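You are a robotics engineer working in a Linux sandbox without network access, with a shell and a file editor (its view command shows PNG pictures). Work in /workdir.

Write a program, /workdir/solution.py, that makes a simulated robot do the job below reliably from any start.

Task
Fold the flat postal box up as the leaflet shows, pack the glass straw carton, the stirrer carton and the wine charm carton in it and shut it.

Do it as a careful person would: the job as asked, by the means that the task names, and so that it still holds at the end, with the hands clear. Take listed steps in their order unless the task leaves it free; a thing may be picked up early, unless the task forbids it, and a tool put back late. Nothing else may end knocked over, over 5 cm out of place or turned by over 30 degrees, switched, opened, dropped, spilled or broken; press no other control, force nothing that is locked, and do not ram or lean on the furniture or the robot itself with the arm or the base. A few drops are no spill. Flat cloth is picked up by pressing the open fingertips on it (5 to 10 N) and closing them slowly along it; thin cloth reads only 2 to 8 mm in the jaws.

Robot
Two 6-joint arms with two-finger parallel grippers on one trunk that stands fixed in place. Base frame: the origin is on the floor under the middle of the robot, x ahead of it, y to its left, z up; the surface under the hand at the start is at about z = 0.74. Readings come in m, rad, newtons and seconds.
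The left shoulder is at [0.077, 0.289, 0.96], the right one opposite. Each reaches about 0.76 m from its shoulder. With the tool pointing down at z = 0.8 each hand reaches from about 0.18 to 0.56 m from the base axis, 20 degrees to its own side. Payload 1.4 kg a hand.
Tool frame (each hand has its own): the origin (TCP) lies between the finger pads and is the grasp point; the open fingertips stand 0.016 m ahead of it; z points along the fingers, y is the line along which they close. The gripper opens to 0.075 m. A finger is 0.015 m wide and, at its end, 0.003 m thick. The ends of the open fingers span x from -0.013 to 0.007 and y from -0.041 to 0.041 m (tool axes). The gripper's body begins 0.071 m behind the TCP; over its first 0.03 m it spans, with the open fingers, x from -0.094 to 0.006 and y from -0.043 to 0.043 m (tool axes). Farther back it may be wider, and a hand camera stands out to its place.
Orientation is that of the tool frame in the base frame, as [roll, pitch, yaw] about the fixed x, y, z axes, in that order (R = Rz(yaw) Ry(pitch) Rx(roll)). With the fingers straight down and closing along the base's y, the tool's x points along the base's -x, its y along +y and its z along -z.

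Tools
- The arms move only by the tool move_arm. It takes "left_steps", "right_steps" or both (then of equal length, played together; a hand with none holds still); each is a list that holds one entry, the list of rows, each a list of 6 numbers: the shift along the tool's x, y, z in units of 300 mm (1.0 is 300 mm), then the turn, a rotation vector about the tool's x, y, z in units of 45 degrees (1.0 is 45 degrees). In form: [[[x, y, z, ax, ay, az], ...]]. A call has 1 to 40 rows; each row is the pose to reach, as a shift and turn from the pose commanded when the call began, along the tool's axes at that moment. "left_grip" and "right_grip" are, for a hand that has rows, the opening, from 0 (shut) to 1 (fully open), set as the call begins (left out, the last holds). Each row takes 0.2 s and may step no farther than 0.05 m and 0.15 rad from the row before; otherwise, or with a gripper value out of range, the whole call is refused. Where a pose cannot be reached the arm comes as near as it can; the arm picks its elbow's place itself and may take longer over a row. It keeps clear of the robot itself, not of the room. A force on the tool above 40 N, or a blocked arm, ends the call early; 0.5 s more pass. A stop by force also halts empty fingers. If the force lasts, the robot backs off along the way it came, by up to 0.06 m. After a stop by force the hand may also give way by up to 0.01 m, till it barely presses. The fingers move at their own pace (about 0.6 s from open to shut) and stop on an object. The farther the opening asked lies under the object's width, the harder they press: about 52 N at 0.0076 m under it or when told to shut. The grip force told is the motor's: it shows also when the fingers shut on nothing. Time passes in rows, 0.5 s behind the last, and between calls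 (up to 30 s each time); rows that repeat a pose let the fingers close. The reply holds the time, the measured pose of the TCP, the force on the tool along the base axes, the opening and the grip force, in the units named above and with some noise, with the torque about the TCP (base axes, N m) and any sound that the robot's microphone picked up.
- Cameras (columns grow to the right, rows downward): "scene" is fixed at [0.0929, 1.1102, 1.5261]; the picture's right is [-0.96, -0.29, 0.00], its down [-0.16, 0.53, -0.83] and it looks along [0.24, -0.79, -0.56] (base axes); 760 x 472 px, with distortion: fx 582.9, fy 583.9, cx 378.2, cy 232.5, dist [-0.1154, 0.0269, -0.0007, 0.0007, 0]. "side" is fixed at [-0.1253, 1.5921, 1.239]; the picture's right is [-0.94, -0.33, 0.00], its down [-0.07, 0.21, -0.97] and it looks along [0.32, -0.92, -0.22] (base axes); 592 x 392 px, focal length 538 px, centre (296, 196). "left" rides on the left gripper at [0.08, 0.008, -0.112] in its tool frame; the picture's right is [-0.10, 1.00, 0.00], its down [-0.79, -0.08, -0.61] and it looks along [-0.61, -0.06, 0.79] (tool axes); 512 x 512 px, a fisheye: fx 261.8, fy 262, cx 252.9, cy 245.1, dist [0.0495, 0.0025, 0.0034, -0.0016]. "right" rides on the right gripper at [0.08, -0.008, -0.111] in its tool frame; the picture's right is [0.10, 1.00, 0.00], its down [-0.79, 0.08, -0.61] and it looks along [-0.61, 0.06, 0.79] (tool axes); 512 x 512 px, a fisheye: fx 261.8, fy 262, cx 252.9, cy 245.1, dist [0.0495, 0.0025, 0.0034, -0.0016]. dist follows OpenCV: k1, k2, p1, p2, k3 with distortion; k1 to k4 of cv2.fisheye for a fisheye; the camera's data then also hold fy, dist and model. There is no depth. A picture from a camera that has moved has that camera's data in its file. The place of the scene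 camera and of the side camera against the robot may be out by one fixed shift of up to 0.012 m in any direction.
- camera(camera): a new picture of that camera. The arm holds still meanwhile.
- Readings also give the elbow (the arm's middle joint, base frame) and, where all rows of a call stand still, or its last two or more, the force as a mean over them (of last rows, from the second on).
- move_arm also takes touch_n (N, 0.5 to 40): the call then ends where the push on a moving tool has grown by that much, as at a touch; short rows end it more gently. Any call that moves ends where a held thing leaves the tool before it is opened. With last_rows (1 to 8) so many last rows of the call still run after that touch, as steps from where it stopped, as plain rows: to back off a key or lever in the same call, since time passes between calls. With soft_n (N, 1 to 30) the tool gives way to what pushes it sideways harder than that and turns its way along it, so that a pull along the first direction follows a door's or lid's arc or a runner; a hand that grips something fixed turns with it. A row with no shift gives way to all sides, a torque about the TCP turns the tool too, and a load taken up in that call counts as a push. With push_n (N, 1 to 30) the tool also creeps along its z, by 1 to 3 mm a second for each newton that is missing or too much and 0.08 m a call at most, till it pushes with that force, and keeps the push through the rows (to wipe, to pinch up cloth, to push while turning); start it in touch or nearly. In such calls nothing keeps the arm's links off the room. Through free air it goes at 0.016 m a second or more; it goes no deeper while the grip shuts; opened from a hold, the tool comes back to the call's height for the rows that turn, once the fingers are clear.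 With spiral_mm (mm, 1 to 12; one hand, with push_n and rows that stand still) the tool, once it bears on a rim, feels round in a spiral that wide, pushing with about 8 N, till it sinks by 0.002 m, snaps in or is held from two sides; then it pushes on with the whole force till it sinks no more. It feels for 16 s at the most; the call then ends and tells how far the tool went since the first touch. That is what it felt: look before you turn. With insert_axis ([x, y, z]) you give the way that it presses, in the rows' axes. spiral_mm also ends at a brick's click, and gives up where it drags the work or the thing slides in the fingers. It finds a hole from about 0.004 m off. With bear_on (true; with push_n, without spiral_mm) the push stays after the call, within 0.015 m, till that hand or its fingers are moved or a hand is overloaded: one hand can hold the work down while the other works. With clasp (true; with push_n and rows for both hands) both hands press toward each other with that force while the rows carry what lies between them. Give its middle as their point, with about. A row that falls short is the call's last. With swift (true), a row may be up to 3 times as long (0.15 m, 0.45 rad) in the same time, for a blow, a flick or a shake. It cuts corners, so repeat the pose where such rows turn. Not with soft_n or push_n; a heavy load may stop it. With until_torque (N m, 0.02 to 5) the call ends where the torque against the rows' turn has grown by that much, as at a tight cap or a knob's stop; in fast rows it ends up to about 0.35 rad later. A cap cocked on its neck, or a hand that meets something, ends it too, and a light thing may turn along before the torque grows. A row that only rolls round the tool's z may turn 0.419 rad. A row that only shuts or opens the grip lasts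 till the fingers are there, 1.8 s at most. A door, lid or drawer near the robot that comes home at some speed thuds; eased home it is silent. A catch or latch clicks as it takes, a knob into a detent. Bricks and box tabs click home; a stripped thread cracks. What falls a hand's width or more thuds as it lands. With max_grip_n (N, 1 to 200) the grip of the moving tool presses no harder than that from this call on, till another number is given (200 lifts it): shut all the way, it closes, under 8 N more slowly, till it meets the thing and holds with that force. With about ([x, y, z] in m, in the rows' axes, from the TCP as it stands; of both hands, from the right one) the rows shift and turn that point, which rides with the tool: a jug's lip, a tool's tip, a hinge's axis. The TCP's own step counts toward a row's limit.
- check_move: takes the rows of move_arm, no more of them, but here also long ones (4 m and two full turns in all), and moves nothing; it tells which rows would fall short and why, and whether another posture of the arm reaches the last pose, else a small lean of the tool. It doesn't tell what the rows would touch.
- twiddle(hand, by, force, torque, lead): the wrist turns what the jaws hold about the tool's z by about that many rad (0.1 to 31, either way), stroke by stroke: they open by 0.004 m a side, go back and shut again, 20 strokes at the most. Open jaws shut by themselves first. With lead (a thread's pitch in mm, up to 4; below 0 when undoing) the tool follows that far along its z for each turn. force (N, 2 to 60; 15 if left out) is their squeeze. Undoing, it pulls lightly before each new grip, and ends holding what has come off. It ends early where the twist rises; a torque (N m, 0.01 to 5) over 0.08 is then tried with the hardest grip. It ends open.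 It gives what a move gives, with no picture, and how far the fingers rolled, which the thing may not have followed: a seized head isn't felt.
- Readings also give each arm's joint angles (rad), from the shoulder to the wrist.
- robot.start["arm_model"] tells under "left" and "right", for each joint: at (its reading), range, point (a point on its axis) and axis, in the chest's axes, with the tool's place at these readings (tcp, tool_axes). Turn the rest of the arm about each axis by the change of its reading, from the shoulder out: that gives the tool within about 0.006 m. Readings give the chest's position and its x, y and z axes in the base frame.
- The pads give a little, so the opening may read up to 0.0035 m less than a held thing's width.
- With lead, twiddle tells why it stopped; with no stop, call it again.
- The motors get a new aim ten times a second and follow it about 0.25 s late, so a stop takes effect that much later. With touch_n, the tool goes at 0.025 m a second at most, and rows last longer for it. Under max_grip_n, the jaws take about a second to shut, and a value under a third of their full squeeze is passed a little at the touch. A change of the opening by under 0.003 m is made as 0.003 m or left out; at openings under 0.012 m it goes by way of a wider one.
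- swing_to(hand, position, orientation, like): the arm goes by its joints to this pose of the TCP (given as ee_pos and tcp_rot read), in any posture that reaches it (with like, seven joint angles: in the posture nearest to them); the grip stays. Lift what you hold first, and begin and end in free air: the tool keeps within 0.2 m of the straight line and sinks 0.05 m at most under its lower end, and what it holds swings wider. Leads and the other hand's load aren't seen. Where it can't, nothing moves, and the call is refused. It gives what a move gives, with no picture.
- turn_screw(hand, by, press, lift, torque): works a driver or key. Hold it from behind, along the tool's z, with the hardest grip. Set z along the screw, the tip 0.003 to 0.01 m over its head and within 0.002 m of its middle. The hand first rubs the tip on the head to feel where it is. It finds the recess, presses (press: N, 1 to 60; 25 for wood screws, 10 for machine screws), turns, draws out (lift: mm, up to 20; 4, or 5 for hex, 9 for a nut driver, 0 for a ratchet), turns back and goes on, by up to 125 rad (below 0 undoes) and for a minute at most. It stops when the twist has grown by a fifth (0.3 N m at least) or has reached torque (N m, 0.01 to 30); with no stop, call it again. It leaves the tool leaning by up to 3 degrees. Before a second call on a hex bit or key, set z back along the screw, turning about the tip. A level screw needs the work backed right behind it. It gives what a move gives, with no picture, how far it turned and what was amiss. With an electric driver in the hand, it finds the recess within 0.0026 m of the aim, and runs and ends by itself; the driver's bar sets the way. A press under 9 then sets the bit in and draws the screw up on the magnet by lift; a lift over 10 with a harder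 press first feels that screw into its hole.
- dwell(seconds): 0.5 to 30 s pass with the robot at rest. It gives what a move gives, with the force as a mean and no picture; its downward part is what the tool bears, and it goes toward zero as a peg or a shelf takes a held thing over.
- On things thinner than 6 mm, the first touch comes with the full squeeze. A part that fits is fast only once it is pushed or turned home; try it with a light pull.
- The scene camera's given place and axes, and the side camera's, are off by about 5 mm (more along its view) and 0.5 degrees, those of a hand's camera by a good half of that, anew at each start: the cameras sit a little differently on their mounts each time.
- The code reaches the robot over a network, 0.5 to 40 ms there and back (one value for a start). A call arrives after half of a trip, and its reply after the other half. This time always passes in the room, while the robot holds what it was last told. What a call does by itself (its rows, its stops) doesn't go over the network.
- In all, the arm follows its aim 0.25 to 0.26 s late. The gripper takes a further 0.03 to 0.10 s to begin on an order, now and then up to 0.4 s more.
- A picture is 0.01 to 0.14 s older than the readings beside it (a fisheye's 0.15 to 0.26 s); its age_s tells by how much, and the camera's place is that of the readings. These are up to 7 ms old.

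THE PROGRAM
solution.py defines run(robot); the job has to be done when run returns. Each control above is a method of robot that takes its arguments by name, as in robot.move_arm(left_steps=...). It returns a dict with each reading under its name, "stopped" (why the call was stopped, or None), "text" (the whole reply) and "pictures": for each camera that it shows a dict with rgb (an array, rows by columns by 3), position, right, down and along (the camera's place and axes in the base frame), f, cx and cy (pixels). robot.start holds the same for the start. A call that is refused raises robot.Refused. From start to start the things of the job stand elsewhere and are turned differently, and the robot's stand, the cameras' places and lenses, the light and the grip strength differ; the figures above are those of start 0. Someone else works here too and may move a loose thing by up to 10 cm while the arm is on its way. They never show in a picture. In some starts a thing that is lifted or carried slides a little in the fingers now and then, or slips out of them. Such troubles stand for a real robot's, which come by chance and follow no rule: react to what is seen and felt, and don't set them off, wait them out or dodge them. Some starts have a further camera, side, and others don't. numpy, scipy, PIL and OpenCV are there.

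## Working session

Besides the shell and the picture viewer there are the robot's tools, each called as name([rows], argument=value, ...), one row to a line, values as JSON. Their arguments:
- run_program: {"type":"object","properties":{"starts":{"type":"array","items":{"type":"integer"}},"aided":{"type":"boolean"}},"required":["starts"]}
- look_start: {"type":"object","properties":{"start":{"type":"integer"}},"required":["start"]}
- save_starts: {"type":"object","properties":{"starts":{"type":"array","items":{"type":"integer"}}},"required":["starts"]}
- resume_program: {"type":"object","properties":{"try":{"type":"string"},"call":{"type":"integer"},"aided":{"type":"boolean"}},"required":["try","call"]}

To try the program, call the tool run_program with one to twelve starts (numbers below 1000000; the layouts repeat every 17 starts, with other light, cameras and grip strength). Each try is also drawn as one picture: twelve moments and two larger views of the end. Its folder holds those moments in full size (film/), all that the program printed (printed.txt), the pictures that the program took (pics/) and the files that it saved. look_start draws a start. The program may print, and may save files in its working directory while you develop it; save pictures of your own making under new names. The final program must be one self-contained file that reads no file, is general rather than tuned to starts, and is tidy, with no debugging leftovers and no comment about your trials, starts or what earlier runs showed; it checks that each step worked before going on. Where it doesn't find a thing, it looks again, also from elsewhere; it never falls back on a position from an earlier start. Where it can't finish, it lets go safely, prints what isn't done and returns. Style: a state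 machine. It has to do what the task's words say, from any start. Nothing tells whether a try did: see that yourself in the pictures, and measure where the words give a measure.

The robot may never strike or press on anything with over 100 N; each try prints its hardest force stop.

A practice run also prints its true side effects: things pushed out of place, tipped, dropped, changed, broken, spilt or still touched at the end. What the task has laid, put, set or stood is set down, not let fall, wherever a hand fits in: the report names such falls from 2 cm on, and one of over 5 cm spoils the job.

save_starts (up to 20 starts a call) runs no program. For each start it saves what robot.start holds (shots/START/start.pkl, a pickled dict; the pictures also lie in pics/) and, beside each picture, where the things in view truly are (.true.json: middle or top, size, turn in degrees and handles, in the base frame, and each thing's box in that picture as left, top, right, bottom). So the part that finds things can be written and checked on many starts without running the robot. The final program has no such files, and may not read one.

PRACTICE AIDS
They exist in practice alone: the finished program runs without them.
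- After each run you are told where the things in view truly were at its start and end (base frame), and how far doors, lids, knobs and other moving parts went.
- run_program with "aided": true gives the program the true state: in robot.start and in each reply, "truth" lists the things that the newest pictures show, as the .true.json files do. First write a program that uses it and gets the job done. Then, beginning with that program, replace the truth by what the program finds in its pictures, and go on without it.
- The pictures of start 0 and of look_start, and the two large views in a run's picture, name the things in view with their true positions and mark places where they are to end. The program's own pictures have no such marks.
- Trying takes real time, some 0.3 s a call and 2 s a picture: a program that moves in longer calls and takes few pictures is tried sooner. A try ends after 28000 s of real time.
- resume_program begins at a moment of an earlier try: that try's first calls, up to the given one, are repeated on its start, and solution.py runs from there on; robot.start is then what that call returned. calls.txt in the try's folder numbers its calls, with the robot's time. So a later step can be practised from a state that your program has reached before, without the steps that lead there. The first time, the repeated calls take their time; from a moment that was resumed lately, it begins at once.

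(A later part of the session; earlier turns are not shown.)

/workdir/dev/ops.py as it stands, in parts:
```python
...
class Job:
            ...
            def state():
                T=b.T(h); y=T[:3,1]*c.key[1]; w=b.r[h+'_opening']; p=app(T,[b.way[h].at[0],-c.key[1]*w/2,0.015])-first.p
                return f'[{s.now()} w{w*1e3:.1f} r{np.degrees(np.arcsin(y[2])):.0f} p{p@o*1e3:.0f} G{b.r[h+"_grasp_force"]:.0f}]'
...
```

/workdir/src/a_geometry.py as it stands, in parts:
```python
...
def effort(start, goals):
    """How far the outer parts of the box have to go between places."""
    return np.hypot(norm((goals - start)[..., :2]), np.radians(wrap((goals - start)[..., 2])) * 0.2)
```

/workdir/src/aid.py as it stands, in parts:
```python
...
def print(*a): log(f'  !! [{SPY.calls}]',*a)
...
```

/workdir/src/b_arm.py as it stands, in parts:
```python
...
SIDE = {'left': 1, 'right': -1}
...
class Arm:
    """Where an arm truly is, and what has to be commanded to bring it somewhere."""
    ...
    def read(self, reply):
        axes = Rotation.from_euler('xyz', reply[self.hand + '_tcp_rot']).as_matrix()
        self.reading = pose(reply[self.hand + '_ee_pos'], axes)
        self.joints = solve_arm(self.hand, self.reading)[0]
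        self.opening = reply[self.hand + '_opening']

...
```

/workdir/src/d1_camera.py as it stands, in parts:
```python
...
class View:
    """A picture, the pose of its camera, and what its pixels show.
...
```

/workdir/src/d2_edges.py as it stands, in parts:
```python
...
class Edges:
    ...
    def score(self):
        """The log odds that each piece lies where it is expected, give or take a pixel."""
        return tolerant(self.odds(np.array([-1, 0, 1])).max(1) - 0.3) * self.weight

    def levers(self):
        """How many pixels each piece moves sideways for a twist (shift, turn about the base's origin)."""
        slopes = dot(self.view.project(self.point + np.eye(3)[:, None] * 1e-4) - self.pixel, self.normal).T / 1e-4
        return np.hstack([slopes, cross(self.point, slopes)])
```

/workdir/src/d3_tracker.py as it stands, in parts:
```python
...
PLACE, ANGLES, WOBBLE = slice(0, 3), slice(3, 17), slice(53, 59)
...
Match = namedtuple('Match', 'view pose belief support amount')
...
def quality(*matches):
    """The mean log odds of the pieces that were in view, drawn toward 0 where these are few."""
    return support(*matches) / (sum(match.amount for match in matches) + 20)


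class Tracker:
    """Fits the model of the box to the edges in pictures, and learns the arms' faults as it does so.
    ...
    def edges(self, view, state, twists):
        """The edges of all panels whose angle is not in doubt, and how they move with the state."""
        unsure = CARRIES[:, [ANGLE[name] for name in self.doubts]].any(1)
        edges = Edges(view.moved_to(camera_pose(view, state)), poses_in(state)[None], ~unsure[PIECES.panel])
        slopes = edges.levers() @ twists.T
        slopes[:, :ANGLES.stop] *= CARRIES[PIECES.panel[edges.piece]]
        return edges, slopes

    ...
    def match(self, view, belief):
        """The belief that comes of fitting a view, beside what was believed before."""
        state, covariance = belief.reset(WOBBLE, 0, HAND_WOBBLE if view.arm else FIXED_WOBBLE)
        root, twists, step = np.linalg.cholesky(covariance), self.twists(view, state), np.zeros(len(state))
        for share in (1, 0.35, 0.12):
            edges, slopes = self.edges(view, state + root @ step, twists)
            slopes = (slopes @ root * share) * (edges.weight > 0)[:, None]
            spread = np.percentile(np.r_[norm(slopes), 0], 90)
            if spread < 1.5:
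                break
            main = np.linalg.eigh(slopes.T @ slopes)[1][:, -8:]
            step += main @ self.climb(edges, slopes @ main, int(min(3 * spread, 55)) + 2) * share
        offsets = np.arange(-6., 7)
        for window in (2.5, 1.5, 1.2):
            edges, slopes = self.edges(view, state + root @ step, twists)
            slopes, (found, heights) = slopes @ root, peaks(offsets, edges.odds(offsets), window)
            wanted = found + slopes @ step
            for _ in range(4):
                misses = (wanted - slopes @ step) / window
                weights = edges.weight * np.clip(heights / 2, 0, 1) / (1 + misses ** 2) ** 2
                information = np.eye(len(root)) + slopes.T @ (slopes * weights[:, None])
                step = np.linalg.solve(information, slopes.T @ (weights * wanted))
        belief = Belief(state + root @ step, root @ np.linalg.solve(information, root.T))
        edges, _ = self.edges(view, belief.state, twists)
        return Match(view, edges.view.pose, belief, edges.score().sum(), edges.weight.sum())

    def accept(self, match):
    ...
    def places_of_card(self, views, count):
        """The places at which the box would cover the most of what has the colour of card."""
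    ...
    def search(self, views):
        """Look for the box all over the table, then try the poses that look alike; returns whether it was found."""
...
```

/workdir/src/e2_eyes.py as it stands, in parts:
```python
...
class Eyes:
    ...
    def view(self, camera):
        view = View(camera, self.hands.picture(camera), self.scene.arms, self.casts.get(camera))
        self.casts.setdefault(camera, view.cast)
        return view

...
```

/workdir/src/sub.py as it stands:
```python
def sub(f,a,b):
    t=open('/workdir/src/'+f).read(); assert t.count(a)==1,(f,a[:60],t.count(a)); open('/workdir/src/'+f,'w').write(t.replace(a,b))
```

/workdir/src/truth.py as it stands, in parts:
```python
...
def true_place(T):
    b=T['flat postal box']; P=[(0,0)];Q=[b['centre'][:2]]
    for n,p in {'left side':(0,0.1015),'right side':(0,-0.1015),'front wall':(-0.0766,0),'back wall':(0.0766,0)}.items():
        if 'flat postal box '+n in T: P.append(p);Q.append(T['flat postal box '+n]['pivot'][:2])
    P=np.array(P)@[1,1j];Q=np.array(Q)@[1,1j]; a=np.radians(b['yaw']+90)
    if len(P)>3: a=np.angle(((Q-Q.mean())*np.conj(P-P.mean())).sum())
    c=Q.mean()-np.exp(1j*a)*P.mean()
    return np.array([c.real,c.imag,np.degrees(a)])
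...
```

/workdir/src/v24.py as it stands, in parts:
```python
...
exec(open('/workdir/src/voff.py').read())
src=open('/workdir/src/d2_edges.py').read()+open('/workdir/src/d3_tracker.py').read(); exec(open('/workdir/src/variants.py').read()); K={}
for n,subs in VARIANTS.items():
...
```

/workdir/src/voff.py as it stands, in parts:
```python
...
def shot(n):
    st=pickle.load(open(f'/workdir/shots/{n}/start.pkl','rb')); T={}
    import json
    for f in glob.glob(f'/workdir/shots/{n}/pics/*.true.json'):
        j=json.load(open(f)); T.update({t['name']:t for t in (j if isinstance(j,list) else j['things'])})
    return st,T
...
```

```bash
cd /workdir/src; cat e2_eyes.py d1_camera.py; cat v43.py v41.py v48.py v49.py voff.py
```

```text
# ======================================================================== looking

CAMERAS = ('scene', 'left', 'right')
Viewpoints = namedtuple('Viewpoints', 'ways joints eyes')


class Eyes:
    """Takes the hand cameras to where they see what is in question, and hands their views to the scene."""

    def __init__(self, hands, scene):
        self.hands, self.scene, self.tracker, self.casts = hands, scene, scene.tracker, {}

    def view(self, camera):
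        view = View(camera, self.hands.picture(camera), self.scene.arms, self.casts.get(camera))
        self.casts.setdefault(camera, view.cast)
        return view

    def views(self, *cameras):
        self.hands.wait(0.5)
        return [self.view(camera) for camera in cameras]

    def overviews(self):
        """Views of the whole table by all cameras, from ever other places."""
        for aside, turn in ((0, 0), (0.1, 30), (-0.08, -30)):
            for hand, side in SIDE.items():
                way = Way(PARK[hand].point + Y * aside * side, about(UP, turn * side) @ PARK[hand].axes)
                self.hands.travel(hand, way)
            yield self.views(*CAMERAS)

    def viewpoints(self, hand, targets):
        """Ways in which the hand points at one of the targets from free air."""
        leans = [lean(*angles) for angles in product(range(0, 360, 30), (8, 24, 40), range(0, 360, 45))]
        ways = [Way(target - axes[:, 2] * distance, axes)
                for target, axes, distance in product(targets, leans, (0.1, 0.17))]
        tools = np.array([way.tool for way in ways])
        joints, margins = solve_arm(hand, tools)
        numbers = np.flatnonzero(margins > 0.15)
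        balls = arm_balls(hand, joints[numbers], WIDE)
        gaps = np.minimum(panel_gaps(balls, self.scene.panels).min(1), self.scene.room.gaps(balls))
        gaps = np.minimum((gaps - RADII).min(1), apart(balls, self.hands[OTHER[hand]].balls) - 0.02)
        numbers = numbers[gaps > 0.03]
        return Viewpoints([ways[number] for number in numbers], joints[numbers], apply(tools[numbers], LENS))

    def middle(self, name):
        return apply(self.scene.panels[NUMBER[name]], [*PANELS[name].outline.mean(0), 0])

    # ---- the first look round

    def survey(self):
        """Find the blank, learn the arms' faults from views all round it, and map what else is on the table."""
        views = self.find_box()
        self.scene.furnish(views)
        for hand in SIDE:
            views += self.tour(hand)
        if not self.tracker.calibrate(views):
            raise Trouble('the views of the blank do not agree')
        for carton in self.scene.cartons:
            self.scene.find(carton, views)
        self.scene.furnish(views)

    def tour(self, hand):
        """Views of the blank in five postures that differ as much as they can."""
        ways, joints, _ = self.viewpoints(hand, [self.middle(name) for name in ('front', 'floor', 'lid')])
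        chosen, views = [], []
        for _ in range(min(len(ways), 5)):
            postures = np.vstack([self.hands[hand].joints, joints[chosen]])
            chosen.append(cdist(joints, postures, w=[2, 2, 2, 1, 1, 0.4]).min(1).argmax())
        for number in sorted(chosen, key=lambda number: joints[number, -1]):
            self.hands.travel(hand, ways[number], WIDE)
            views += self.views(hand)
        self.hands.park(hand)
        return views

    # ---- the box

    def find_box(self):
        for views in self.overviews():
            if self.tracker.search(views):
                return views
        raise Trouble('the box is not to be seen')

    def look(self, hand):
        """Look at the box from where the hand stands, and search for it if it is not where it was."""
        views = self.views(hand)
        if not (self.tracker.follow(views[0]) or self.tracker.search(views + self.views('scene', OTHER[hand]))):
            self.tracker.lost = True
            raise Trouble('the box is not where it was')
        return views[0]

    def confirm(self, hand):
        """Look from where the hand stands, to be sure that the box is still where the plan has it."""
        before = place_of(self.scene.box)
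        view = self.look(hand)
        if effort(before, place_of(self.scene.box)) > 0.02:
            raise Trouble('the box has been moved')
        return view

    def in_sight(self, points, eyes, arm):
        """For each of the eyes, which of the points it would see past the box's panels and an arm."""
        distances, rays = norm(points - eyes[:, None]), unit(points - eyes[:, None])
        seen = cast(eyes[:, None, None], rays, self.scene.panels[None])[0] > distances - 0.004
        balls = arm.balls[0, BULK] - eyes[:, None]
        nearest = np.clip(rays @ balls.swapaxes(1, 2), 0, distances[..., None])
        return seen & (dot(balls, balls)[:, None] - nearest ** 2 > (RADII[BULK] + 0.012) ** 2).all(-1)

    def telling(self, name, eyes, arm):
        """How well each of the eyes would see a panel turn: from 0 to 1."""
        panels, chosen = self.scene.panels, np.isin(PIECES.panel, [NUMBER[part] for part in with_children(name)])
        chosen = np.flatnonzero(chosen)[::1 + chosen.sum() // 40]
        own, (crease, _, _, axis) = panels[PIECES.panel[chosen]], hinge(name, self.scene.angles)
        points, ends = (apply(own, (PIECES.middle + PIECES.half * k)[chosen, None])[:, 0] for k in (0, 1))
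        motions = cross(self.scene.box[:3, :3] @ axis, points - apply(self.scene.box, crease))
        rays = points - eyes[:, None]
        levers = dot(unit(cross(rays, ends - points)), motions) / norm(rays)
        told = np.minimum(levers ** 2 / 0.04, 1) * self.in_sight(points, eyes, arm)
        return np.sqrt(np.minimum(told.sum(1) / 14, 1))

    def approach(self, target, worth):
        """Bring a hand to where its view is worth the most, without a long way and from a new side; returns it."""
        options = []
        for hand in SIDE:
            ways, joints, eyes = self.viewpoints(hand, [target])
            if ways:
                scores = 4 * worth(eyes, self.hands[OTHER[hand]]) - 0.3 * norm(joints - self.hands[hand].joints)
                scores += 10 * cdist(eyes, [NOTHING] + [view.eye for view in self.tracker.views]).min(1).clip(0, 0.15)
                options.append((scores.max(), hand, ways[scores.argmax()]))
        if not options:
            raise Trouble('no hand gets a view of the box')
        _, hand, way = max(options, key=lambda option: option[0])
        self.hands.travel(hand, way, WIDE)
        return hand

    def inspect(self):
        """See where the box lies, and how the panels stand that are in doubt."""
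        def worth(eyes, arm):
            return np.mean([self.telling(name, eyes, arm) for name in names], 0)

        for count in range(5):
            names = list(self.tracker.doubts) or ['floor']
            self.look(self.approach(np.mean([self.middle(name) for name in names], 0), worth))
            if count:
                self.tracker.resolve(0.9 if count < 3 else 0)
            if not self.tracker.doubts:
                break

    # ---- the cartons

    def approach_slots(self, cartons, height=0):
        """Bring a hand to where the places of these cartons in the box show well, that much higher than it needs."""
        def worth(eyes, arm):
            return 2 * self.in_sight(points, eyes, arm).mean(1)

        points = np.vstack([carton.top(self.scene.box @ pose([*carton.slot, CARD])) for carton in cartons])[::5]
        return self.approach(self.middle('floor') + UP * height, worth)

    def sees_into_box(self):
        """Whether the cartons show in the box from above: two at least, since print on the lid may pass for one."""
        def shows(carton):
            return any(sighting.merit > 0.1 and norm((sighting.pose - self.scene.box)[:2, 3]) < 0.11
                       for sighting in carton.sightings(view, self.scene.panels))

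        view, = self.views(self.approach_slots(self.scene.cartons, RIM))
        return sum(map(shows, self.scene.cartons)) >= 2

    def find_carton(self, carton):
        seen = []
        for views in self.overviews():
            seen += views + [self.look(self.approach_slots(self.scene.cartons))]
            if self.scene.find(carton, seen[-4:]):
                return
        if not self.scene.find(carton, seen, 0.1):
            raise Trouble(f'the {carton.name} is not to be seen')

    def confirm_carton(self, hand, carton, strict):
        """Look from over a carton, to be sure that it still lies where the plan has it.

        Unless this is strict, what the views of the whole table showed will do where this one shows nothing.
        """
        before, size, views = carton.pose, carton.size, self.views(hand)
        seen = self.scene.find(carton, views, 0.45) or carton.shows_at(before, views[0], self.scene.panels)
        if strict and not seen:
            carton.pose = None
            raise Trouble(f'the {carton.name} is not where it was')
        if effort(place_of(before), place_of(carton.pose)) > 0.04 or size[1] != carton.size[1]:
            raise Trouble(f'the {carton.name} has been moved')

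    def check_packed(self):
        """See that the packed cartons lie in their berths; those that do not have to be found anew."""
        unseen = [carton for carton in self.scene.cartons if carton.berth is not None]
        self.tracker.expect({})
        for _ in range(3):
            view, box = self.look(self.approach_slots(unseen)), self.scene.box
            unseen = [carton for carton in unseen if not carton.shows_at(box @ carton.berth, view, self.scene.panels)]
            if not unseen:
                break
        for carton in unseen:
            carton.pose = carton.berth = None


# ======================================================================== pictures

LENS = np.array([0.08, 0, -0.112])
CARD_TINT, GREY_TINT, GLARE_TINT = np.array([[0.22, 0.4], [0.05, 0.15], [0.03, 0.09]])
SCALES, FINENESS = (1, 2, 4), 8000


def sample(image, pixels):
    """The image's values at pixels (..., 2); 0 outside it."""
    flat = pixels.reshape(-1, 2).astype(np.float32)
    values = cv2.remap(image, np.resize(flat, (len(flat) // 500 + 1, 500, 2)), None, cv2.INTER_LINEAR)
    return values.reshape(-1, *image.shape[2:])[:len(flat)].reshape(pixels.shape[:-1] + image.shape[2:])


def blur(image, sigma):
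    return cv2.GaussianBlur(image.astype(np.float32), (0, 0), sigma)


def shrunk(mask, pixels):
    return cv2.erode(np.uint8(mask), cv2.getStructuringElement(cv2.MORPH_ELLIPSE, (2 * pixels + 1,) * 2)) > 0


def grown(mask, pixels):
    return ~shrunk(~mask, pixels)


def patches(mask, least_area):
    """The connected parts of a mask, the largest first."""
    _, labels, sizes, _ = cv2.connectedComponentsWithStats(np.uint8(mask))
    areas = sizes[1:, cv2.CC_STAT_AREA]
    return [labels == number + 1 for number in np.argsort(-areas)[:np.count_nonzero(areas >= least_area)]]


def joined(masks, like):
    return np.any([np.zeros_like(like), *masks], 0)


class View:
    """A picture, the pose of its camera, and what its pixels show.

    `shade` is the logarithm of brightness. `tint` holds the logarithms of red over green and of green over blue,
    freed of the camera's colour `cast`. Where that is not known yet, it is taken from the card and wood in view.
    """

    def __init__(self, name, picture, arms, cast=None):
        self.name, self.arm = name, copy(arms.get(name))
        self.given = pose(picture['position'], frame(np.array(picture['along']), np.array(picture['right'])))
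        self.pose = self.arm.camera_correction(self.arm.faults) @ self.given if self.arm else self.given
        self.focus = np.array([picture['f'], picture.get('fy', picture['f'])])
        self.centre = np.array([picture['cx'], picture['cy']])
        k = picture.get('dist', np.zeros(5))
        if picture.get('model') == 'fisheye':
            self.angles = np.linspace(0, 1.6, 200)
            self.radii = self.angles * np.polyval([*k[::-1], 1], self.angles ** 2)
        else:
            self.angles = np.linspace(0, 0.9, 200)
            self.radii = np.tan(self.angles) * np.polyval([k[4], k[1], k[0], 1], np.tan(self.angles) ** 2)
        rgb = picture['rgb'].astype(np.float32) + 4
        self.shade, self.tint = np.log(rgb.mean(2)), -np.diff(np.log(blur(rgb, 0.8)))
        self.open = ~self.covered(arms.values()) & grown(blur(rgb.max(2), 2) > 22, 1)
        self.cast = self.cast_on_table() if cast is None else cast
        self.tint -= np.float32(self.cast)

    def cast_on_table(self):
        spots = self.project(np.mgrid[0.25:0.6:30j, -0.05:0.45:30j, TABLE:TABLE:1j].reshape(3, -1).T)
        casts = sample(self.tint, spots)[self.shows(self.open, spots)] - CARD_TINT
        return np.median(casts, 0) if len(casts) else np.zeros(2)

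    def moved_to(self, camera_pose):
        """The same picture, as if it had been taken from there."""
        view = copy(self)
        view.pose, view.slopes = camera_pose, self.slopes
        return view

    @property
    def eye(self):
        return self.pose[:3, 3]

    def project(self, points):
        local = (points - self.eye) @ self.pose[:3, :3]
        aside = norm(local[..., :2]) + 1e-9
        radius = np.interp(np.arctan2(aside, local[..., 2]), self.angles, self.radii)
        return local[..., :2] * (radius / aside)[..., None] * self.focus + self.centre

    def rays(self, pixels):
        aside = (pixels - self.centre) / self.focus
        radius = norm(aside)[..., None] + 1e-9
        angle = np.interp(radius, self.radii, self.angles)
        return np.concatenate([aside / radius * np.sin(angle), np.cos(angle)], -1) @ self.pose[:3, :3].T

    def on_level(self, pixels, height):
        rays = self.rays(pixels)
        return self.eye + rays * (height - self.eye[2]) / np.minimum(rays[..., 2:], -0.01)

    @staticmethod
    def shows(mask, pixels):
        return sample(np.uint8(mask), pixels) > 0

    def covered(self, arms):
        """The pixels that the arms hide."""
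        height, width = self.shade.shape
        balls = np.vstack([arm.true_balls for arm in arms]) - self.eye
        radii = np.tile(RADII + np.interp(RADII, [0.002, 0.012, 0.019], [0, 0.006, 0]), len(arms))
        radii += 0.002 + 0.025 * norm(balls)
        far = norm(balls) > radii + 0.005
        rays = self.rays(np.stack(np.meshgrid(np.arange(1.5, width, 4), np.arange(1.5, height, 4)), -1))
        inside = (rays @ unit(balls[far]).T - np.sqrt(1 - (radii / norm(balls))[far] ** 2)).max(-1)
        return cv2.resize(inside, (width, height)) > 0

    @cached_property
    def brown(self):
        """The pixels that show card or wood."""
        red, yellow = np.moveaxis(blur(self.tint, 1), -1, 0)
        return self.open & (red + yellow > 0.33) & (red > 0.04) & (yellow > 0.15) & (yellow < red + 0.32)

    def colours(self, sigma, neutral=GREY_TINT):
        """The hue and the strength of the pixels' colours."""
        colour = blur(self.tint, sigma) - neutral
        return azimuth(np.moveaxis(colour, -1, 0)), norm(colour)

    @cached_property
    def table(self):
        """The pixels that surely show the table or card, and not the floor, which is yellower."""
        hue, _ = self.colours(3)
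        mask = shrunk(self.brown & (blur(self.tint.sum(2), 1.5) > 0.47) & (hue < 61), 1)
        pixels = np.stack(np.meshgrid(*map(np.arange, mask.shape[::-1])), -1)
        return joined(patches(mask, 4000), mask) & (self.rays(pixels)[..., 2] < -0.3)

    @cached_property
    def slopes(self):
        """Slopes of shade, redness and depth of colour; curvatures of shade at three scales; and where they hold."""
        valid = shrunk(grown(self.brown, 2), 3) & self.open
        planes = np.dstack([self.shade, self.tint[..., 0], self.tint.sum(2)])
        filled = blur(planes * valid[..., None], 4) / (blur(valid, 4)[..., None] + 1e-6)
        shade, red, depth = np.moveaxis(np.where(valid[..., None], planes, filled), -1, 0)

        def derivative(plane, sigma, dx, dy):
            return cv2.Sobel(blur(plane, sigma), -1, dx, dy, ksize=1 if dx * dy == 0 else 3) * (
                sigma ** (dx + dy) / (4 if dx * dy else 1 if dx + dy == 2 else 2))

        first = [derivative(plane, sigma, *order) for plane, sigma in ((shade, 1), (red, 1.8), (depth, 1.3))
                 for order in ((1, 0), (0, 1))]
        second = [derivative(shade, sigma, *order) for sigma in SCALES for order in ((2, 0), (1, 1), (0, 2))]
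        return cv2.merge([np.int16(np.rint(plane * FINENESS)) for plane in first + second + [shrunk(valid, 2)]])

    def slopes_at(self, pixels):
        return sample(self.slopes, pixels) / np.float32(FINENESS)

    @cached_property
    def cardness(self):
        """From -1 on wood to 1 on card, which is less red than the wood near it, or of a deeper colour in shade."""
        def local(plane, mask, size):
            return ndimage.uniform_filter(plane * mask, size) / (ndimage.uniform_filter(np.float32(mask), size) + 1e-4)

        brown = self.brown & (self.colours(3)[0] < 62)
        red, depth = local(self.tint[..., 0], brown, 7), local(self.tint.sum(2), brown, 5)
        paler = local(red - 0.3 * depth, brown & (depth < 0.8), 220) - (red - 0.3 * depth)
        values = np.clip(np.maximum(paler / 0.015, (depth - 0.8) / 0.1), -1, 1)
        return np.float32(np.where(brown, values, -0.5 * self.open))
# quality at the true place, and the search, in the start pictures
exec(open('/workdir/src/voff.py').read())
import os
part=int(sys.argv[1]); out={}
N=sorted(int(d) for d in os.listdir('/workdir/shots') if d.isdigit())
for n in N[part::2]:
    st,T=shot(n); A={h:Arm(h,st) for h in SIDE}; tr=Tracker(A); tp=true_place(T)
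    V=[View(c,st['pictures'][c],A) for c in ('scene','left','right')]
    m={x.view.name:x for x in tr.chain(V,tr.belief.reset(PLACE,tp,[0.003,0.003,1]))}
    P=list(tr.places_of_card(V,14)); e=[effort(tp,p) for p in P]
    sat=[]
    for v,c in zip(V,('scene','left','right')):
        px=v.project(apply(on_table(tp),np.mgrid[-0.18:0.3:20j,-0.15:0.15:12j,0:0:1j].reshape(3,-1).T)); ok=v.shows(v.open,px)
        rgb=sample(st['pictures'][c]['rgb'],px)[ok]; sat.append((rgb[:,0]>250).mean() if ok.any() else 0)
    print(n,n%17,' '.join(f'{c[0]} {quality(m[c]):.2f}/{m[c].amount:.0f}' for c in ('scene','left','right')),f'all {quality(*m.values()):.2f} near {min(e):.2f}#{np.argmin(e)} sat',np.round(sat,2),'cast',*[np.round(v.cast,2) for v in V],flush=True)
exec(open('/workdir/src/voff.py').read())
run=sys.argv[1]
S=[e for e in events(run) if e[0]=='see']
casts={}
T=[]
for k in range(0,9,3):
    V=[]
    for e in S[k:k+3]:
        A={h:arm_of(e,h) for h in SIDE}
        v=View(e[1],{**e[2],'rgb':rgb_of(e)},A,casts.get(e[1])); casts.setdefault(e[1],v.cast); V.append(v)
        im=cv2.applyColorMap(np.uint8((v.cardness+1)*127),cv2.COLORMAP_JET); im[~v.brown]//=3
        T.append(cv2.resize(im,(512*im.shape[1]//im.shape[0]*3//4,384)))
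    tr=Tracker(A); tp=true_place(S[k][3]['seen'])
    P=list(tr.places_of_card(V,14)); print(tp,[v.cast for v in V]); print([round(effort(tp,p),2) for p in P])
    m=tr.chain(V,tr.belief.reset(PLACE,tp+[0.01,0.01,3],ROUGHLY)); print([(x.view.name,round(quality(x),2),round(x.amount)) for x in m])
cv2.imwrite('/workdir/v/a.png',np.vstack([np.hstack(T[i:i+3]) for i in (0,3,6)]))
import pickle,numpy as np
np.set_printoptions(precision=2,suppress=True,linewidth=200)
D=sum([pickle.load(open(f'/tmp/y{p}.pkl','rb')) for p in (0,1)],[])
def z(d,mode):
    o=np.float32(d['odds']); w=d['w']; v=d['valid']
    if not len(w): return 0
    top=o[:,11:14].max(1)
    if mode=='rank':
        mx=np.maximum(np.maximum(o[:,:-2],o[:,1:-1]),o[:,2:]); idx=np.r_[0:8,15:23]
        s=(top[:,None]>mx[:,idx]).mean(1)*2-1
    elif mode=='rank6':
        mx=np.maximum(np.maximum(o[:,:-2],o[:,1:-1]),o[:,2:]); idx=np.r_[3:8,15:20]
        s=(top[:,None]>mx[:,idx]).mean(1)*2-1
    elif mode=='best':
        s=(np.abs(o[:,4:21].argmax(1)-8)<=1)*1.2-0.2
    elif mode=='best6':
        s=(np.abs(o[:,6:19].argmax(1)-6)<=1)*1.3-0.3
    elif mode=='z':
        idx=np.r_[0:10,15:25]; s=np.clip((top-o[:,idx].mean(1))/(o[:,idx].std(1)+0.05)-0.7,-2,3)/2
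    elif mode=='diff':
        t=np.log(0.15+0.85*np.exp(np.minimum(np.maximum(np.maximum(o[:,:-2],o[:,1:-1]),o[:,2:])-0.3,3.5))); idx=np.r_[0:8,15:23]
        s=t[:,11]-t[:,idx].mean(1)
    return s@w/(w.sum()+20)
for mode in ('q','rank','rank6','best','best6','z','diff'):
    print(mode)
    for cam in ('left','right'):
        s=''
        for kind in ('true','loose','false'):
            x=[d['q'] if mode=='q' else z(d,mode) for d in D if d['cam']==cam and d['kind']==kind and (d['err']>0.02 or kind=='true') and d['amount']>(0 if kind=='true' else 0)]
            s+=f" {kind} {len(x)} {np.percentile(x,[0,0.5,3,10,50] if kind=='true' else [50,90,99,100])}"
        print('  ',cam,s)
import pickle,numpy as np
from collections import defaultdict
np.set_printoptions(precision=2,suppress=True,linewidth=200)
def sup(d,k,r0):
    o=np.float32(d['odds']); w=d['w']; s=d['q']*(d['amount']+20)
    if not len(w) or not k: return s
    mx=np.maximum(np.maximum(o[:,:-2],o[:,1:-1]),o[:,2:]); idx=np.r_[2:8,15:21]
    r=(mx[:,11:12]>mx[:,idx]).mean(1)*2-1
    return max(s,k*(r-r0)@w)
Z=sum([pickle.load(open(f'/tmp/z{p}.pkl','rb')) for p in (0,1)],[]); Y=sum([pickle.load(open(f'/tmp/y{p}.pkl','rb')) for p in (0,1)],[])
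for k,r0 in ((0,0),(2,0.4),(2,0.35),(1.6,0.35),(2.5,0.42)):
    print(k,r0)
    for D,kinds,e in ((Z,('true','alike','false'),0.04),(Y,('true','loose','false'),0.02)):
        s=''
        for kind in kinds:
            x=np.array([sup(d,k,r0)/(d['amount']+20) for d in D if d['kind']==kind and (d['err']>e or kind=='true') and d['amount']>(60 if kind=='true' and D is Z else 0)])
            s+=f" {kind} {np.percentile(x,[0,0.5,3,10,50] if kind=='true' else [50,90,99,100])} >.3:{(x>0.3).mean():.3f}"
        print('  ',s)
    # margins of the true place over its look-alikes
    by=defaultdict(list)
    for d in Z: by[d['n']].append(d)
    M=[]
    for n,L in by.items():
        H=[L[i:i+3] for i in range(0,len(L),3)]; t=sum(sup(d,k,r0) for d in H[0])
        M.append(max(sum(sup(d,k,r0) for d in h) for h in H[1:] if min(d['err'] for d in h)>0.04)/t)
    print('   rival/true',np.percentile(M,[50,90,99,100]))
import pickle,sys,time,glob
for _f in 'a_geometry b_arm c_box d_room d1_camera d2_edges d3_tracker d4_scene truth'.split(): exec(open(f'/workdir/src/{_f}.py').read())
exec(open('/workdir/dev/calfix.py').read())
np.set_printoptions(precision=3,suppress=True,linewidth=200)
def events(run): return pickle.load(open(f'/workdir/runs/{run}/events.pkl','rb'))
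def sees(run): return [e for e in events(run) if e[0]=='see']
def rgb_of(e): return np.ascontiguousarray(cv2.imdecode(e[2]['rgb'],1)[...,::-1])
def arm_of(e,h):
    a=object.__new__(Arm); vars(a).update(e[3]['arms'][h]); return a
def true_cam(e):
    c=Camera(e[2]); a=arm_of(e,e[1]); c.pose=a.tool@nudge(a.faults[12:])@inverse(a.reading)@c.pose; return c
def truth_of(e):
    T=e[3]['seen']; return on_table(true_place(T)),{**{n:0 for n in HINGES},**true_angles(T)}
def grid(T,cols,name='a'):
    T=list(T)
    while len(T)%cols: T.append(T[0]*0)
    cv2.imwrite(f'/workdir/v/{name}.png',np.vstack([np.hstack(T[i:i+cols]) for i in range(0,len(T),cols)]))
def wire(im,cam,box,angles,k=2,col=(255,255,0),zs=(CARD/2,)):
    for p,M in zip(PANELS.values(),box@panel_poses(angles)):
        for a,b in zip(p.outline,np.roll(p.outline,-1,0)):
            L=np.linspace(a,b,int(norm(b-a)/0.006)+2)
            for z in zs:
                for u in cam.project(apply(M,np.c_[L,np.full(len(L),z)])): cv2.circle(im,tuple(np.int32((u*k+(k-1)/2)*16)),12,col,-1,cv2.LINE_AA,4)
    return im
def big(e,k=2): return cv2.resize(cv2.imdecode(e[2]['rgb'],1),None,fx=k,fy=k,interpolation=cv2.INTER_CUBIC)
def view_of(e): return View(e[1],{**e[2],'rgb':rgb_of(e)},{h:arm_of(e,h) for h in SIDE})
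def tinted(v):
    im=np.uint8(np.clip(np.exp(v.shade)[...,None].repeat(3,2)-4,0,255))[...,::-1].copy(); im[~v.open]=im[~v.open]//2+np.uint8([0,0,110]); m=v.open&~v.brown; im[m]=im[m]//2+np.uint8([120,0,0]); return im

def shot(n):
    st=pickle.load(open(f'/workdir/shots/{n}/start.pkl','rb')); T={}
    import json
    for f in glob.glob(f'/workdir/shots/{n}/pics/*.true.json'):
        j=json.load(open(f)); T.update({t['name']:t for t in (j if isinstance(j,list) else j['things'])})
    return st,T
def drawn(v,edges,odds,k=2):
    im=cv2.resize(np.uint8(np.clip(np.exp(v.shade)[...,None].repeat(3,2)-4,0,255))[...,::-1],None,fx=k,fy=k,interpolation=cv2.INTER_CUBIC)
    for p,o in zip(edges.pixel,odds):
        if o: cv2.circle(im,tuple(np.int32((p*k+(k-1)/2)*16)),26,(0,255,0) if o>0.7 else (0,255,255) if o>-0.3 else (0,0,255),-1,cv2.LINE_AA,4)
    return im
```

```bash
cd /workdir/src; cat e_motion.py d_room.py
```

```text
# ======================================================================== motion

PARK = {hand: Way([0.37, 0.08 + 0.31 * side, 1.03], about(Y, -20) @ DOWN) for hand, side in SIDE.items()}
EASY_JOINTS = LIMITS[0] + [0.12, 0.12, 0.8, 0.12, 0.12, 0.12], LIMITS[1] - 0.12


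def rows_between(start, end):
    """Commanded poses from start to end, each within what one row may do."""
    change = change_to(start, end)
    count = int(max(norm(change[:3]) / 0.048, norm(change[3:]) / 0.145)) + 1
    return [start @ nudge(change * (k + 1) / count) for k in range(count)]


def steps_of(start, poses):
    return [[(change_to(start, end) / np.repeat([0.3, np.pi / 4], 3)).tolist() for end in poses]]


class Hands:
    """Moves the two arms: round what stands on the table, and against the card with a given force."""

    def __init__(self, robot, scene):
        self.robot, self.scene, self.arms = robot, scene, scene.arms
        self.time, self.heard = robot.start['time'], ''
        self.random = np.random.default_rng(0)

    def __getitem__(self, hand):
        return self.arms[hand]

    def call(self, control, **arguments):
        try:
            reply = getattr(self.robot, control)(**arguments)
        except self.robot.Refused as refusal:
            raise Trouble(f'{control} was refused: {refusal}') from refusal
        self.time = reply['time']
        self.heard += str(reply.get('heard', ''))
        for arm in self.arms.values():
            arm.read(reply)
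        return reply

    def wait(self, seconds):
        self.call('dwell', seconds=seconds)

    def picture(self, camera):
        return self.robot.camera(camera=camera)['pictures'][camera]

    def move(self, paths, grips=None, step=0.025, turn=0.1, sense=None, **options):
        """Take each hand through its list of ways; `grips` are openings that are set as the move begins."""
        commands = {}
        for hand, ways in paths.items():
            arm, poses = self[hand], [self[hand].command]
            for goal in ways:
                for way in arm.way.steps_to(goal, step, turn):
                    poses += rows_between(poses[-1], arm.aim(way, sense))
            commands[hand] = poses[1:]
        self.play(commands, grips or {}, options)

    def play(self, commands, grips, options):
        """Send commanded poses to the robot, and go on with them where a call ends early for no grave reason."""
        while commands:
            count = max(map(len, commands.values()))
            commands = {hand: poses + poses[-1:] * (count - len(poses)) for hand, poses in commands.items()}
            arguments, done = dict(options), min(count, 40)
            for hand, poses in commands.items():
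                arguments[hand + '_steps'] = steps_of(self[hand].command, poses[:done])
                if hand in grips:
                    self[hand].grip = grips[hand]
                    arguments[hand + '_grip'] = grips[hand] / WIDE
            reply, grips = self.call('move_arm', **arguments), {}
            slip = re.search(r'row (\d+).*left the tool', reply['stopped'] or '')
            if slip and not self.scene.carried:
                done = min(int(slip[1]), done) - 1
                commands = {hand: commands.get(hand, [arm.command] * count) for hand, arm in self.arms.items()}
                for arm in self.arms.values():
                    arm.command, arm.adrift = arm.reading, True
            else:
                done, lack = self.rows_played(reply, done)
                for hand, poses in commands.items():
                    before, last = ([self[hand].command] + poses)[done - 1:done + 1]
                    back = change_to(last, before)
                    self[hand].command = last @ nudge(back * min(lack / (norm(back[:3]) + 1e-6), 1))
                    commands[hand] = list(self[hand].command @ inverse(last) @ poses)
            commands = {hand: rows_between(self[hand].command, poses[done]) + poses[done + 1:]
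                        for hand, poses in commands.items() if done < count}

    def rows_played(self, reply, sent):
        """With which row a call ended, and how far short of it; raises Trouble if that is far or if it was stopped."""
        shorts = np.array(re.findall(r'row (\d+):[^;]*; short by ([\d.]+) m and ([\d.]+) rad', reply['text']), float)
        if reply['stopped'] or (shorts.reshape(-1, 3)[:, 1:] > [0.02, 0.12]).any():
            for arm in self.arms.values():
                arm.forget_aim()
            raise Trouble(reply['stopped'] or 'an arm fell short of its way')
        for arm in self.arms.values():
            arm.adrift |= len(shorts) > 0
        return (int(shorts[0, 0]), shorts[0, 1]) if len(shorts) else (sent, 0)

    def grip(self, hand, opening, force=200):
        self.play({hand: [self[hand].command] * 3}, {hand: opening}, {'max_grip_n': force})

    def settle(self, hand):
        """Give the arm its aim outright, since shifts from an unknown command would keep its error."""
        arm = self[hand]
        command = arm.aim(arm.way)
        like = np.insert(arm.joints, 2, 0).tolist()
        orientation = Rotation.from_matrix(command[:3, :3]).as_euler('xyz').tolist()
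        reply = self.call('swing_to', hand=hand, position=command[:3, 3].tolist(), orientation=orientation, like=like)
        arm.command, arm.adrift = command, False
        self.rows_played(reply, 0)

    def route(self, hand, goal, opening):
        """Ways to the goal that keep clear of the box, the other arm and everything else."""
        scene, start = self.scene, self[hand].way
        other, panels = self[OTHER[hand]].balls, scene.box @ panel_poses(scene.angles)

        def clearance(joints):
            balls, radii = arm_balls(hand, joints, opening), RADII
            between_arms = apart(balls, other) - 0.015
            if scene.carried:
                load = apply(links_at(hand, joints).tool, scene.carried.balls)
                balls, radii = np.hstack([balls, load]), np.r_[RADII, [0.015] * load.shape[1]]
            gaps = np.min([panel_gaps(balls, panels).min(1), scene.room.gaps(balls), balls[..., 2] - TABLE], 0)
            return np.minimum((gaps - radii).min(1), between_arms), balls[:, 0]

        def raised(way, shift):
            return np.clip(solve_arm(hand, way.shifted(shift).tool)[0], *EASY_JOINTS)

        def detours():
            yield []
            park = raised(PARK[hand], NOTHING)
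            for height in (0.05, 0.11, 0.18):
                first, last = raised(start, UP * height), raised(goal, UP * height)
                yield from ([first], [last], [first, last], [first, park, last])
            for k in range(150):
                shifts = self.random.normal([0, 0.04 * SIDE[hand], 0.1], 0.06, (2, 3))
                yield [raised(start, shifts[0])] + [park] * (k % 2) + [raised(goal, shifts[1])]

        ends = solve_arm(hand, np.array([start.tool, goal.tool]))[0]
        (end_gaps, end_tips), best, least_lack = clearance(ends), None, 0.012
        for detour in detours():
            corners, path = [ends[0], *detour, ends[1]], []
            for a, b in zip(corners, corners[1:]):
                count = int(np.abs((b - a) * [1.5, 1.5, 1.3, 1, 1, 0.6]).max() / 0.07) + 1
                path += list(np.linspace(a, b, count + 1)[1:])
            gaps, tips = clearance(np.array(path))
            lack = (np.minimum(0.022, (end_gaps + 0.2 * cdist(tips, end_tips)).min(1)) - 0.003 - gaps).max()
            if lack < least_lack:
                best, least_lack = np.array(path), lack
            if lack <= 0:
                break
        if best is None:
            raise Trouble(f'there is no free way for the {hand} arm')
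        return [Way(apply(tool, goal.at), tool[:3, :3], at=goal.at) for tool in links_at(hand, best).tool]

    def travel(self, hand, goal, opening=None):
        arm = self[hand]
        if opening is not None and opening < arm.grip:
            self.grip(hand, opening)
        grips = {} if opening in (None, arm.grip) else {hand: opening}
        ways = self.route(hand, goal, max(arm.opening, opening or 0))
        self.move({hand: ways}, grips, step=0.04, turn=0.14)
        if arm.adrift:
            self.settle(hand)

    def park(self, hand):
        if norm(self[hand].way.tool - PARK[hand].tool).max() > 0.002:
            self.travel(hand, PARK[hand])

    def press(self, hand, way):
        """Come down on a way from above, gently, and then push with its force."""
        above = [way.shifted(UP * height) for height in (0.012, 0.005, 0.001)]
        self.move({hand: above + [way.pushing(-UP * 3), way]})

    def lift(self, hand, height=0.06):
        way = self[hand].way.shifted()
        self.move({hand: [way, way, way.shifted(UP * height)]})

    def follow(self, hand, stops, leeway, step=0.008):
        """Go through the stops, and make up for the arm's give by up to `leeway` along each of the box's axes."""
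        arm, axes, ahead = self[hand], self.scene.box[:3, :3], np.zeros(3)
        for stop in stops:
            most = np.array(leeway(stop))
            for attempt in range(5):
                ahead = np.clip(ahead, -most, most)
                grips = {} if stop.opening == arm.grip else {hand: stop.opening}
                self.move({hand: [stop.way.adjusted(axes @ ahead)]}, grips, step=step)
                error = (arm.point - stop.way.point) @ axes
                ahead -= 0.7 * error
                if norm(error[most > 0.01]) < 0.004 + 0.001 * attempt:
                    break

    def push_round(self, hand, stops, name, step=0.006, keep=0.6, most=8):
        """Turn a panel through the stops, in steps from where the hand has got to, with the force that it takes.

        Returns whether the hand came to the end without slipping off.
        """
        arm, ways = self[hand], [stop.way for stop in stops]
        normals = [self.scene.box[:3, :3] @ hinge(name, stop.angles).normal for stop in stops]
        marks = np.cumsum([0] + [norm(b.point - apply(a.tool, b.at)) for a, b in zip(ways, ways[1:])])
        end = marks[-1]

        def place(distance):
            position = np.interp(distance, marks, np.arange(len(ways)))
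            i = min(int(position), len(ways) - 2)
            share = position - i
            return ways[i].toward(ways[i + 1], share), unit(normals[i] * (1 - share) + normals[i + 1] * share)

        aim, extra, offset = 0, 0, NOTHING
        for count in range(int(end / step * 1.6) + 12):
            way, normal = place(aim)
            before, after = place(min(aim, end - 0.002) - 0.004)[0], place(aim + 0.002)[0]
            tangent = unit(after.point - apply(before.tool, after.at))
            sense = (solve_arm(hand, after.tool)[0] - solve_arm(hand, before.tool)[0]) / 0.002 if count else None
            self.move({hand: [way.adjusted(offset, normal * extra)]}, step=step * 1.5, sense=sense)
            lag = (way.point - arm.point) @ tangent
            aside = arm.point - way.point + lag * tangent
            if norm(aside) > 0.016 or lag < -0.025:
                return False
            if aim == end and lag < 0.003:
                return True
            if count:
                stiffness = 1 / ((jacobian(hand, arm.joints)[:, :3] @ normal) ** 2 / STIFFNESS).sum()
                extra = np.clip(extra + 0.6 * max(200, stiffness) * lag, -3, most)
            offset, aim = aside * keep, min(max(aim - lag, 0) + step, end)
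        return False




# ======================================================================== what stands round the box

CELL, CORNER = 0.01, np.array([-0.1, -0.8, TABLE])
CELLS = CORNER + (np.moveaxis(np.indices((110, 170, 32)), 0, -1) + 0.5) * CELL
COLUMNS, LEVELS = CELLS[:, :, 0], CELLS[0, 0, :, 2] - TABLE
BODY = (CELLS[..., 0] < 0.18) & (np.abs(CELLS[..., 1]) < 0.53) & (np.abs(CELLS[..., 2] - 0.862) < 0.055)
BODY |= np.minimum(*(norm(CELLS - shoulder) for shoulder in SHOULDER.values())) < 0.065
TALLEST = np.where(COLUMNS[..., 0] > 0.58, 0.25, 0.05)      # only the leaflet, at the back, stands upright


class Room:
    """How far each place over the table is from the robot's body and from the things on the table."""

    def __init__(self, heights, edge):
        """`heights` tells how high each column is filled; the table's near edge is x = edge[0] * y + edge[1]."""
        self.heights, self.edge = heights, edge
        self.distances = (ndimage.distance_transform_edt((LEVELS > heights[..., None]) & ~BODY) - 0.5) * CELL

    @classmethod
    def carved(cls, views):
        """The room that is left when all is cut away through which some view shows the table or the flat blank."""
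        levels, heights = np.r_[0, LEVELS[2::2]], np.full(COLUMNS.shape[:2], np.inf)
        points = np.float32(COLUMNS[:, :, None] * [1, 1, 0] + np.multiply.outer(TABLE + levels, UP))
        for view in views:
            free = view.shows(view.table, view.project(points))
            heights = np.minimum(heights, np.where(free, levels, np.inf).min(-1))
        bare, (x, y, _) = heights == 0, np.moveaxis(COLUMNS, -1, 0)
        rows = np.flatnonzero(bare.any(0) & (np.abs(y[0] - 0.1) < 0.5))
        if len(rows) < 20:
            raise Trouble('too little of the table is to be seen')
        edge = siegelslopes(x[bare.argmax(0)[rows], 0] - CELL, y[0, rows])[:2]
        heights = np.minimum(heights, TALLEST) * (x > np.polyval(edge, y))
        return cls(ndimage.grey_opening(heights, 4), edge)

    def with_tray(self, middle):
        """The pictures do not show how low the tray is, but the cartons that lie on it do."""
        on_tray = norm(COLUMNS[..., :2] - middle[:2]) < 0.17
        return Room(np.where(on_tray, np.minimum(self.heights, 0.027), self.heights), self.edge)

    def with_cartons(self, cartons):
        heights = self.heights
        for carton in cartons:
            under = (np.abs(apply(inverse(carton.pose), COLUMNS)) < carton.size / 2 + 0.005)[..., :2].all(-1)
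            heights = np.maximum(heights, under * (carton.size[2] + 0.007))
        return Room(heights, self.edge)

    def gaps(self, points):
        index = np.clip(((points - CORNER) / CELL).astype(int), 0, np.array(self.distances.shape) - 1)
        overhead = np.maximum(points[..., 2] - TABLE - LEVELS[-1], 0)
        return self.distances[index[..., 0], index[..., 1], index[..., 2]] + overhead

    def behind_edge(self, points):
        return points[..., 0] - np.polyval(self.edge, points[..., 1])


BARE_ROOM = Room(np.zeros(COLUMNS.shape[:2]), (0, 0))
```

```bash
cd /workdir/src; cp -r /workdir/src /workdir/bak/src_119 2>/dev/null; cat > /tmp/e1.py <<'E'
from sub import sub
sub('d2_edges.py','''    def levers(self):
''','''    def prominence(self):
        """A score by how each piece stands out from the places beside it, which holds where all edges are faint."""
        odds = ndimage.maximum_filter1d(self.odds(np.arange(-10, 11)), 3)
        return 5 * ((odds[:, 10:11] > odds[:, np.r_[1:7, 14:20]]).mean(1) - 0.71) * self.weight

    def levers(self):
''')
sub('d3_tracker.py','''        return Match(view, edges.view.pose, belief, edges.score().sum(), edges.weight.sum())
''','''        score = max(edges.score().sum(), edges.prominence().sum())
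        return Match(view, edges.view.pose, belief, score, edges.weight.sum())
''')
E
PYTHONPATH=. python3 /tmp/e1.py
cat > v50.py <<'E'
# the whole search in the start pictures
exec(open('/workdir/src/voff.py').read())
import os
part=int(sys.argv[1])
N=[int(a) for a in sys.argv[2:]] or sorted(int(d) for d in os.listdir('/workdir/shots') if d.isdigit())
for n in N[part::2]:
    t=time.time()
    st,T=shot(n); A={h:Arm(h,st) for h in SIDE}; tr=Tracker(A); tp=true_place(T)
    V=[View(c,st['pictures'][c],A) for c in ('scene','left','right')]
    got=[]; ad=tr.adopt
    def adopt(m): got.append(m); return ad(m)
    tr.adopt=adopt
    ok=tr.search(V); m=got[0]
    e=effort(tp,m[-1].belief.state[PLACE]) if not ok else effort(tp,tr.belief.state[PLACE])
    print(n,n%17,'ok' if ok else 'NO','BAD' if e>0.03 else '',f'{e:.3f}',' '.join(f'{x.view.name[0]} {quality(x):.2f}/{x.amount:.0f}' for x in m),f'all {quality(*m):.2f} t {time.time()-t:.0f}',flush=True)
E
export OMP_NUM_THREADS=1 OPENBLAS_NUM_THREADS=1
(python3 v50.py 0 71 329 343 330 364 350 360 339 313 114 > /tmp/s0.txt 2>&1 & python3 v50.py 1 71 329 343 330 364 350 360 339 313 114 > /tmp/s1.txt 2>&1; wait); cat /tmp/s0.txt /tmp/s1.txt
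```

```text
71 3 ok  0.006 s 0.90/90 l 0.84/194 r 0.02/49 all 0.79 t 11
343 3 ok  0.007 s 0.87/111 l 0.99/179 r -0.18/44 all 0.85 t 11
364 7 ok  0.005 s 1.16/184 l 0.94/155 r 0.46/72 all 1.03 t 11
360 3 ok  0.005 s 1.20/193 l 1.05/160 r 0.64/52 all 1.15 t 12
313 7 ok  0.005 s 1.19/180 l 1.04/152 r 1.05/54 all 1.22 t 11
329 6 ok BAD 0.494 l 1.31/19 r 0.00/0 s -0.32/9 all 0.87 t 9
330 7 ok  0.009 s 1.17/204 l 0.96/137 r 0.57/56 all 1.09 t 11
350 10 ok  0.003 s 1.25/184 r 0.97/68 l 0.84/157 all 1.14 t 12
339 16 ok  0.012 r 0.23/65 s 1.21/224 l 1.02/187 all 1.06 t 12
114 12 ok  0.006 s 1.23/191 r 0.99/151 l 0.95/169 all 1.15 t 12
```

```bash
cd /workdir/src; cat > v51.py <<'E'
exec(open('/workdir/src/voff.py').read())
T=[]
for n in map(int,sys.argv[1:]):
    st,TT=shot(n); A={h:Arm(h,st) for h in SIDE}; tr=Tracker(A); tp=true_place(TT)
    V=[View(c,st['pictures'][c],A) for c in ('scene','left','right')]
    row=[];row2=[]
    for v,c in zip(V,('scene','left','right')):
        im=cv2.applyColorMap(np.uint8((v.cardness+1)*127),cv2.COLORMAP_JET); im[~v.brown]//=3
        sz=(400*im.shape[1]//im.shape[0],400)
        row.append(cv2.resize(im,sz)); row2.append(cv2.resize(st['pictures'][c]['rgb'][...,::-1].copy(),sz))
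    T+=[np.hstack(row2),np.hstack(row)]
    P=list(tr.places_of_card(V,14)); print(n,tp,[v.cast for v in V]); print(np.array(P).T); print([round(effort(tp,p),2) for p in P])
cv2.imwrite('/workdir/v/a.png',np.vstack(T))
E
python3 v51.py 329
```

```text
329 [ 0.415  0.251 46.722] [array([-0.059, -0.064]), array([-0.074, -0.052]), array([ 0.008, -0.069])]
[[  0.38   0.4    0.36   0.42   0.44   0.46   0.48   0.46   0.4    0.42   0.46   0.38   0.44   0.42]
 [  0.24   0.22   0.2    0.24   0.1    0.1    0.08   0.12   0.18   0.2    0.06   0.28   0.26   0.08]
 [-60.   -70.   -40.   -80.   110.   140.   130.   120.   -50.   -60.   120.   -70.   -90.   100.  ]]
[np.float64(0.37), np.float64(0.41), np.float64(0.31), np.float64(0.44), np.float64(0.27), np.float64(0.36), np.float64(0.34), np.float64(0.29), np.float64(0.35), np.float64(0.38), np.float64(0.32), np.float64(0.41), np.float64(0.48), np.float64(0.25)]
```

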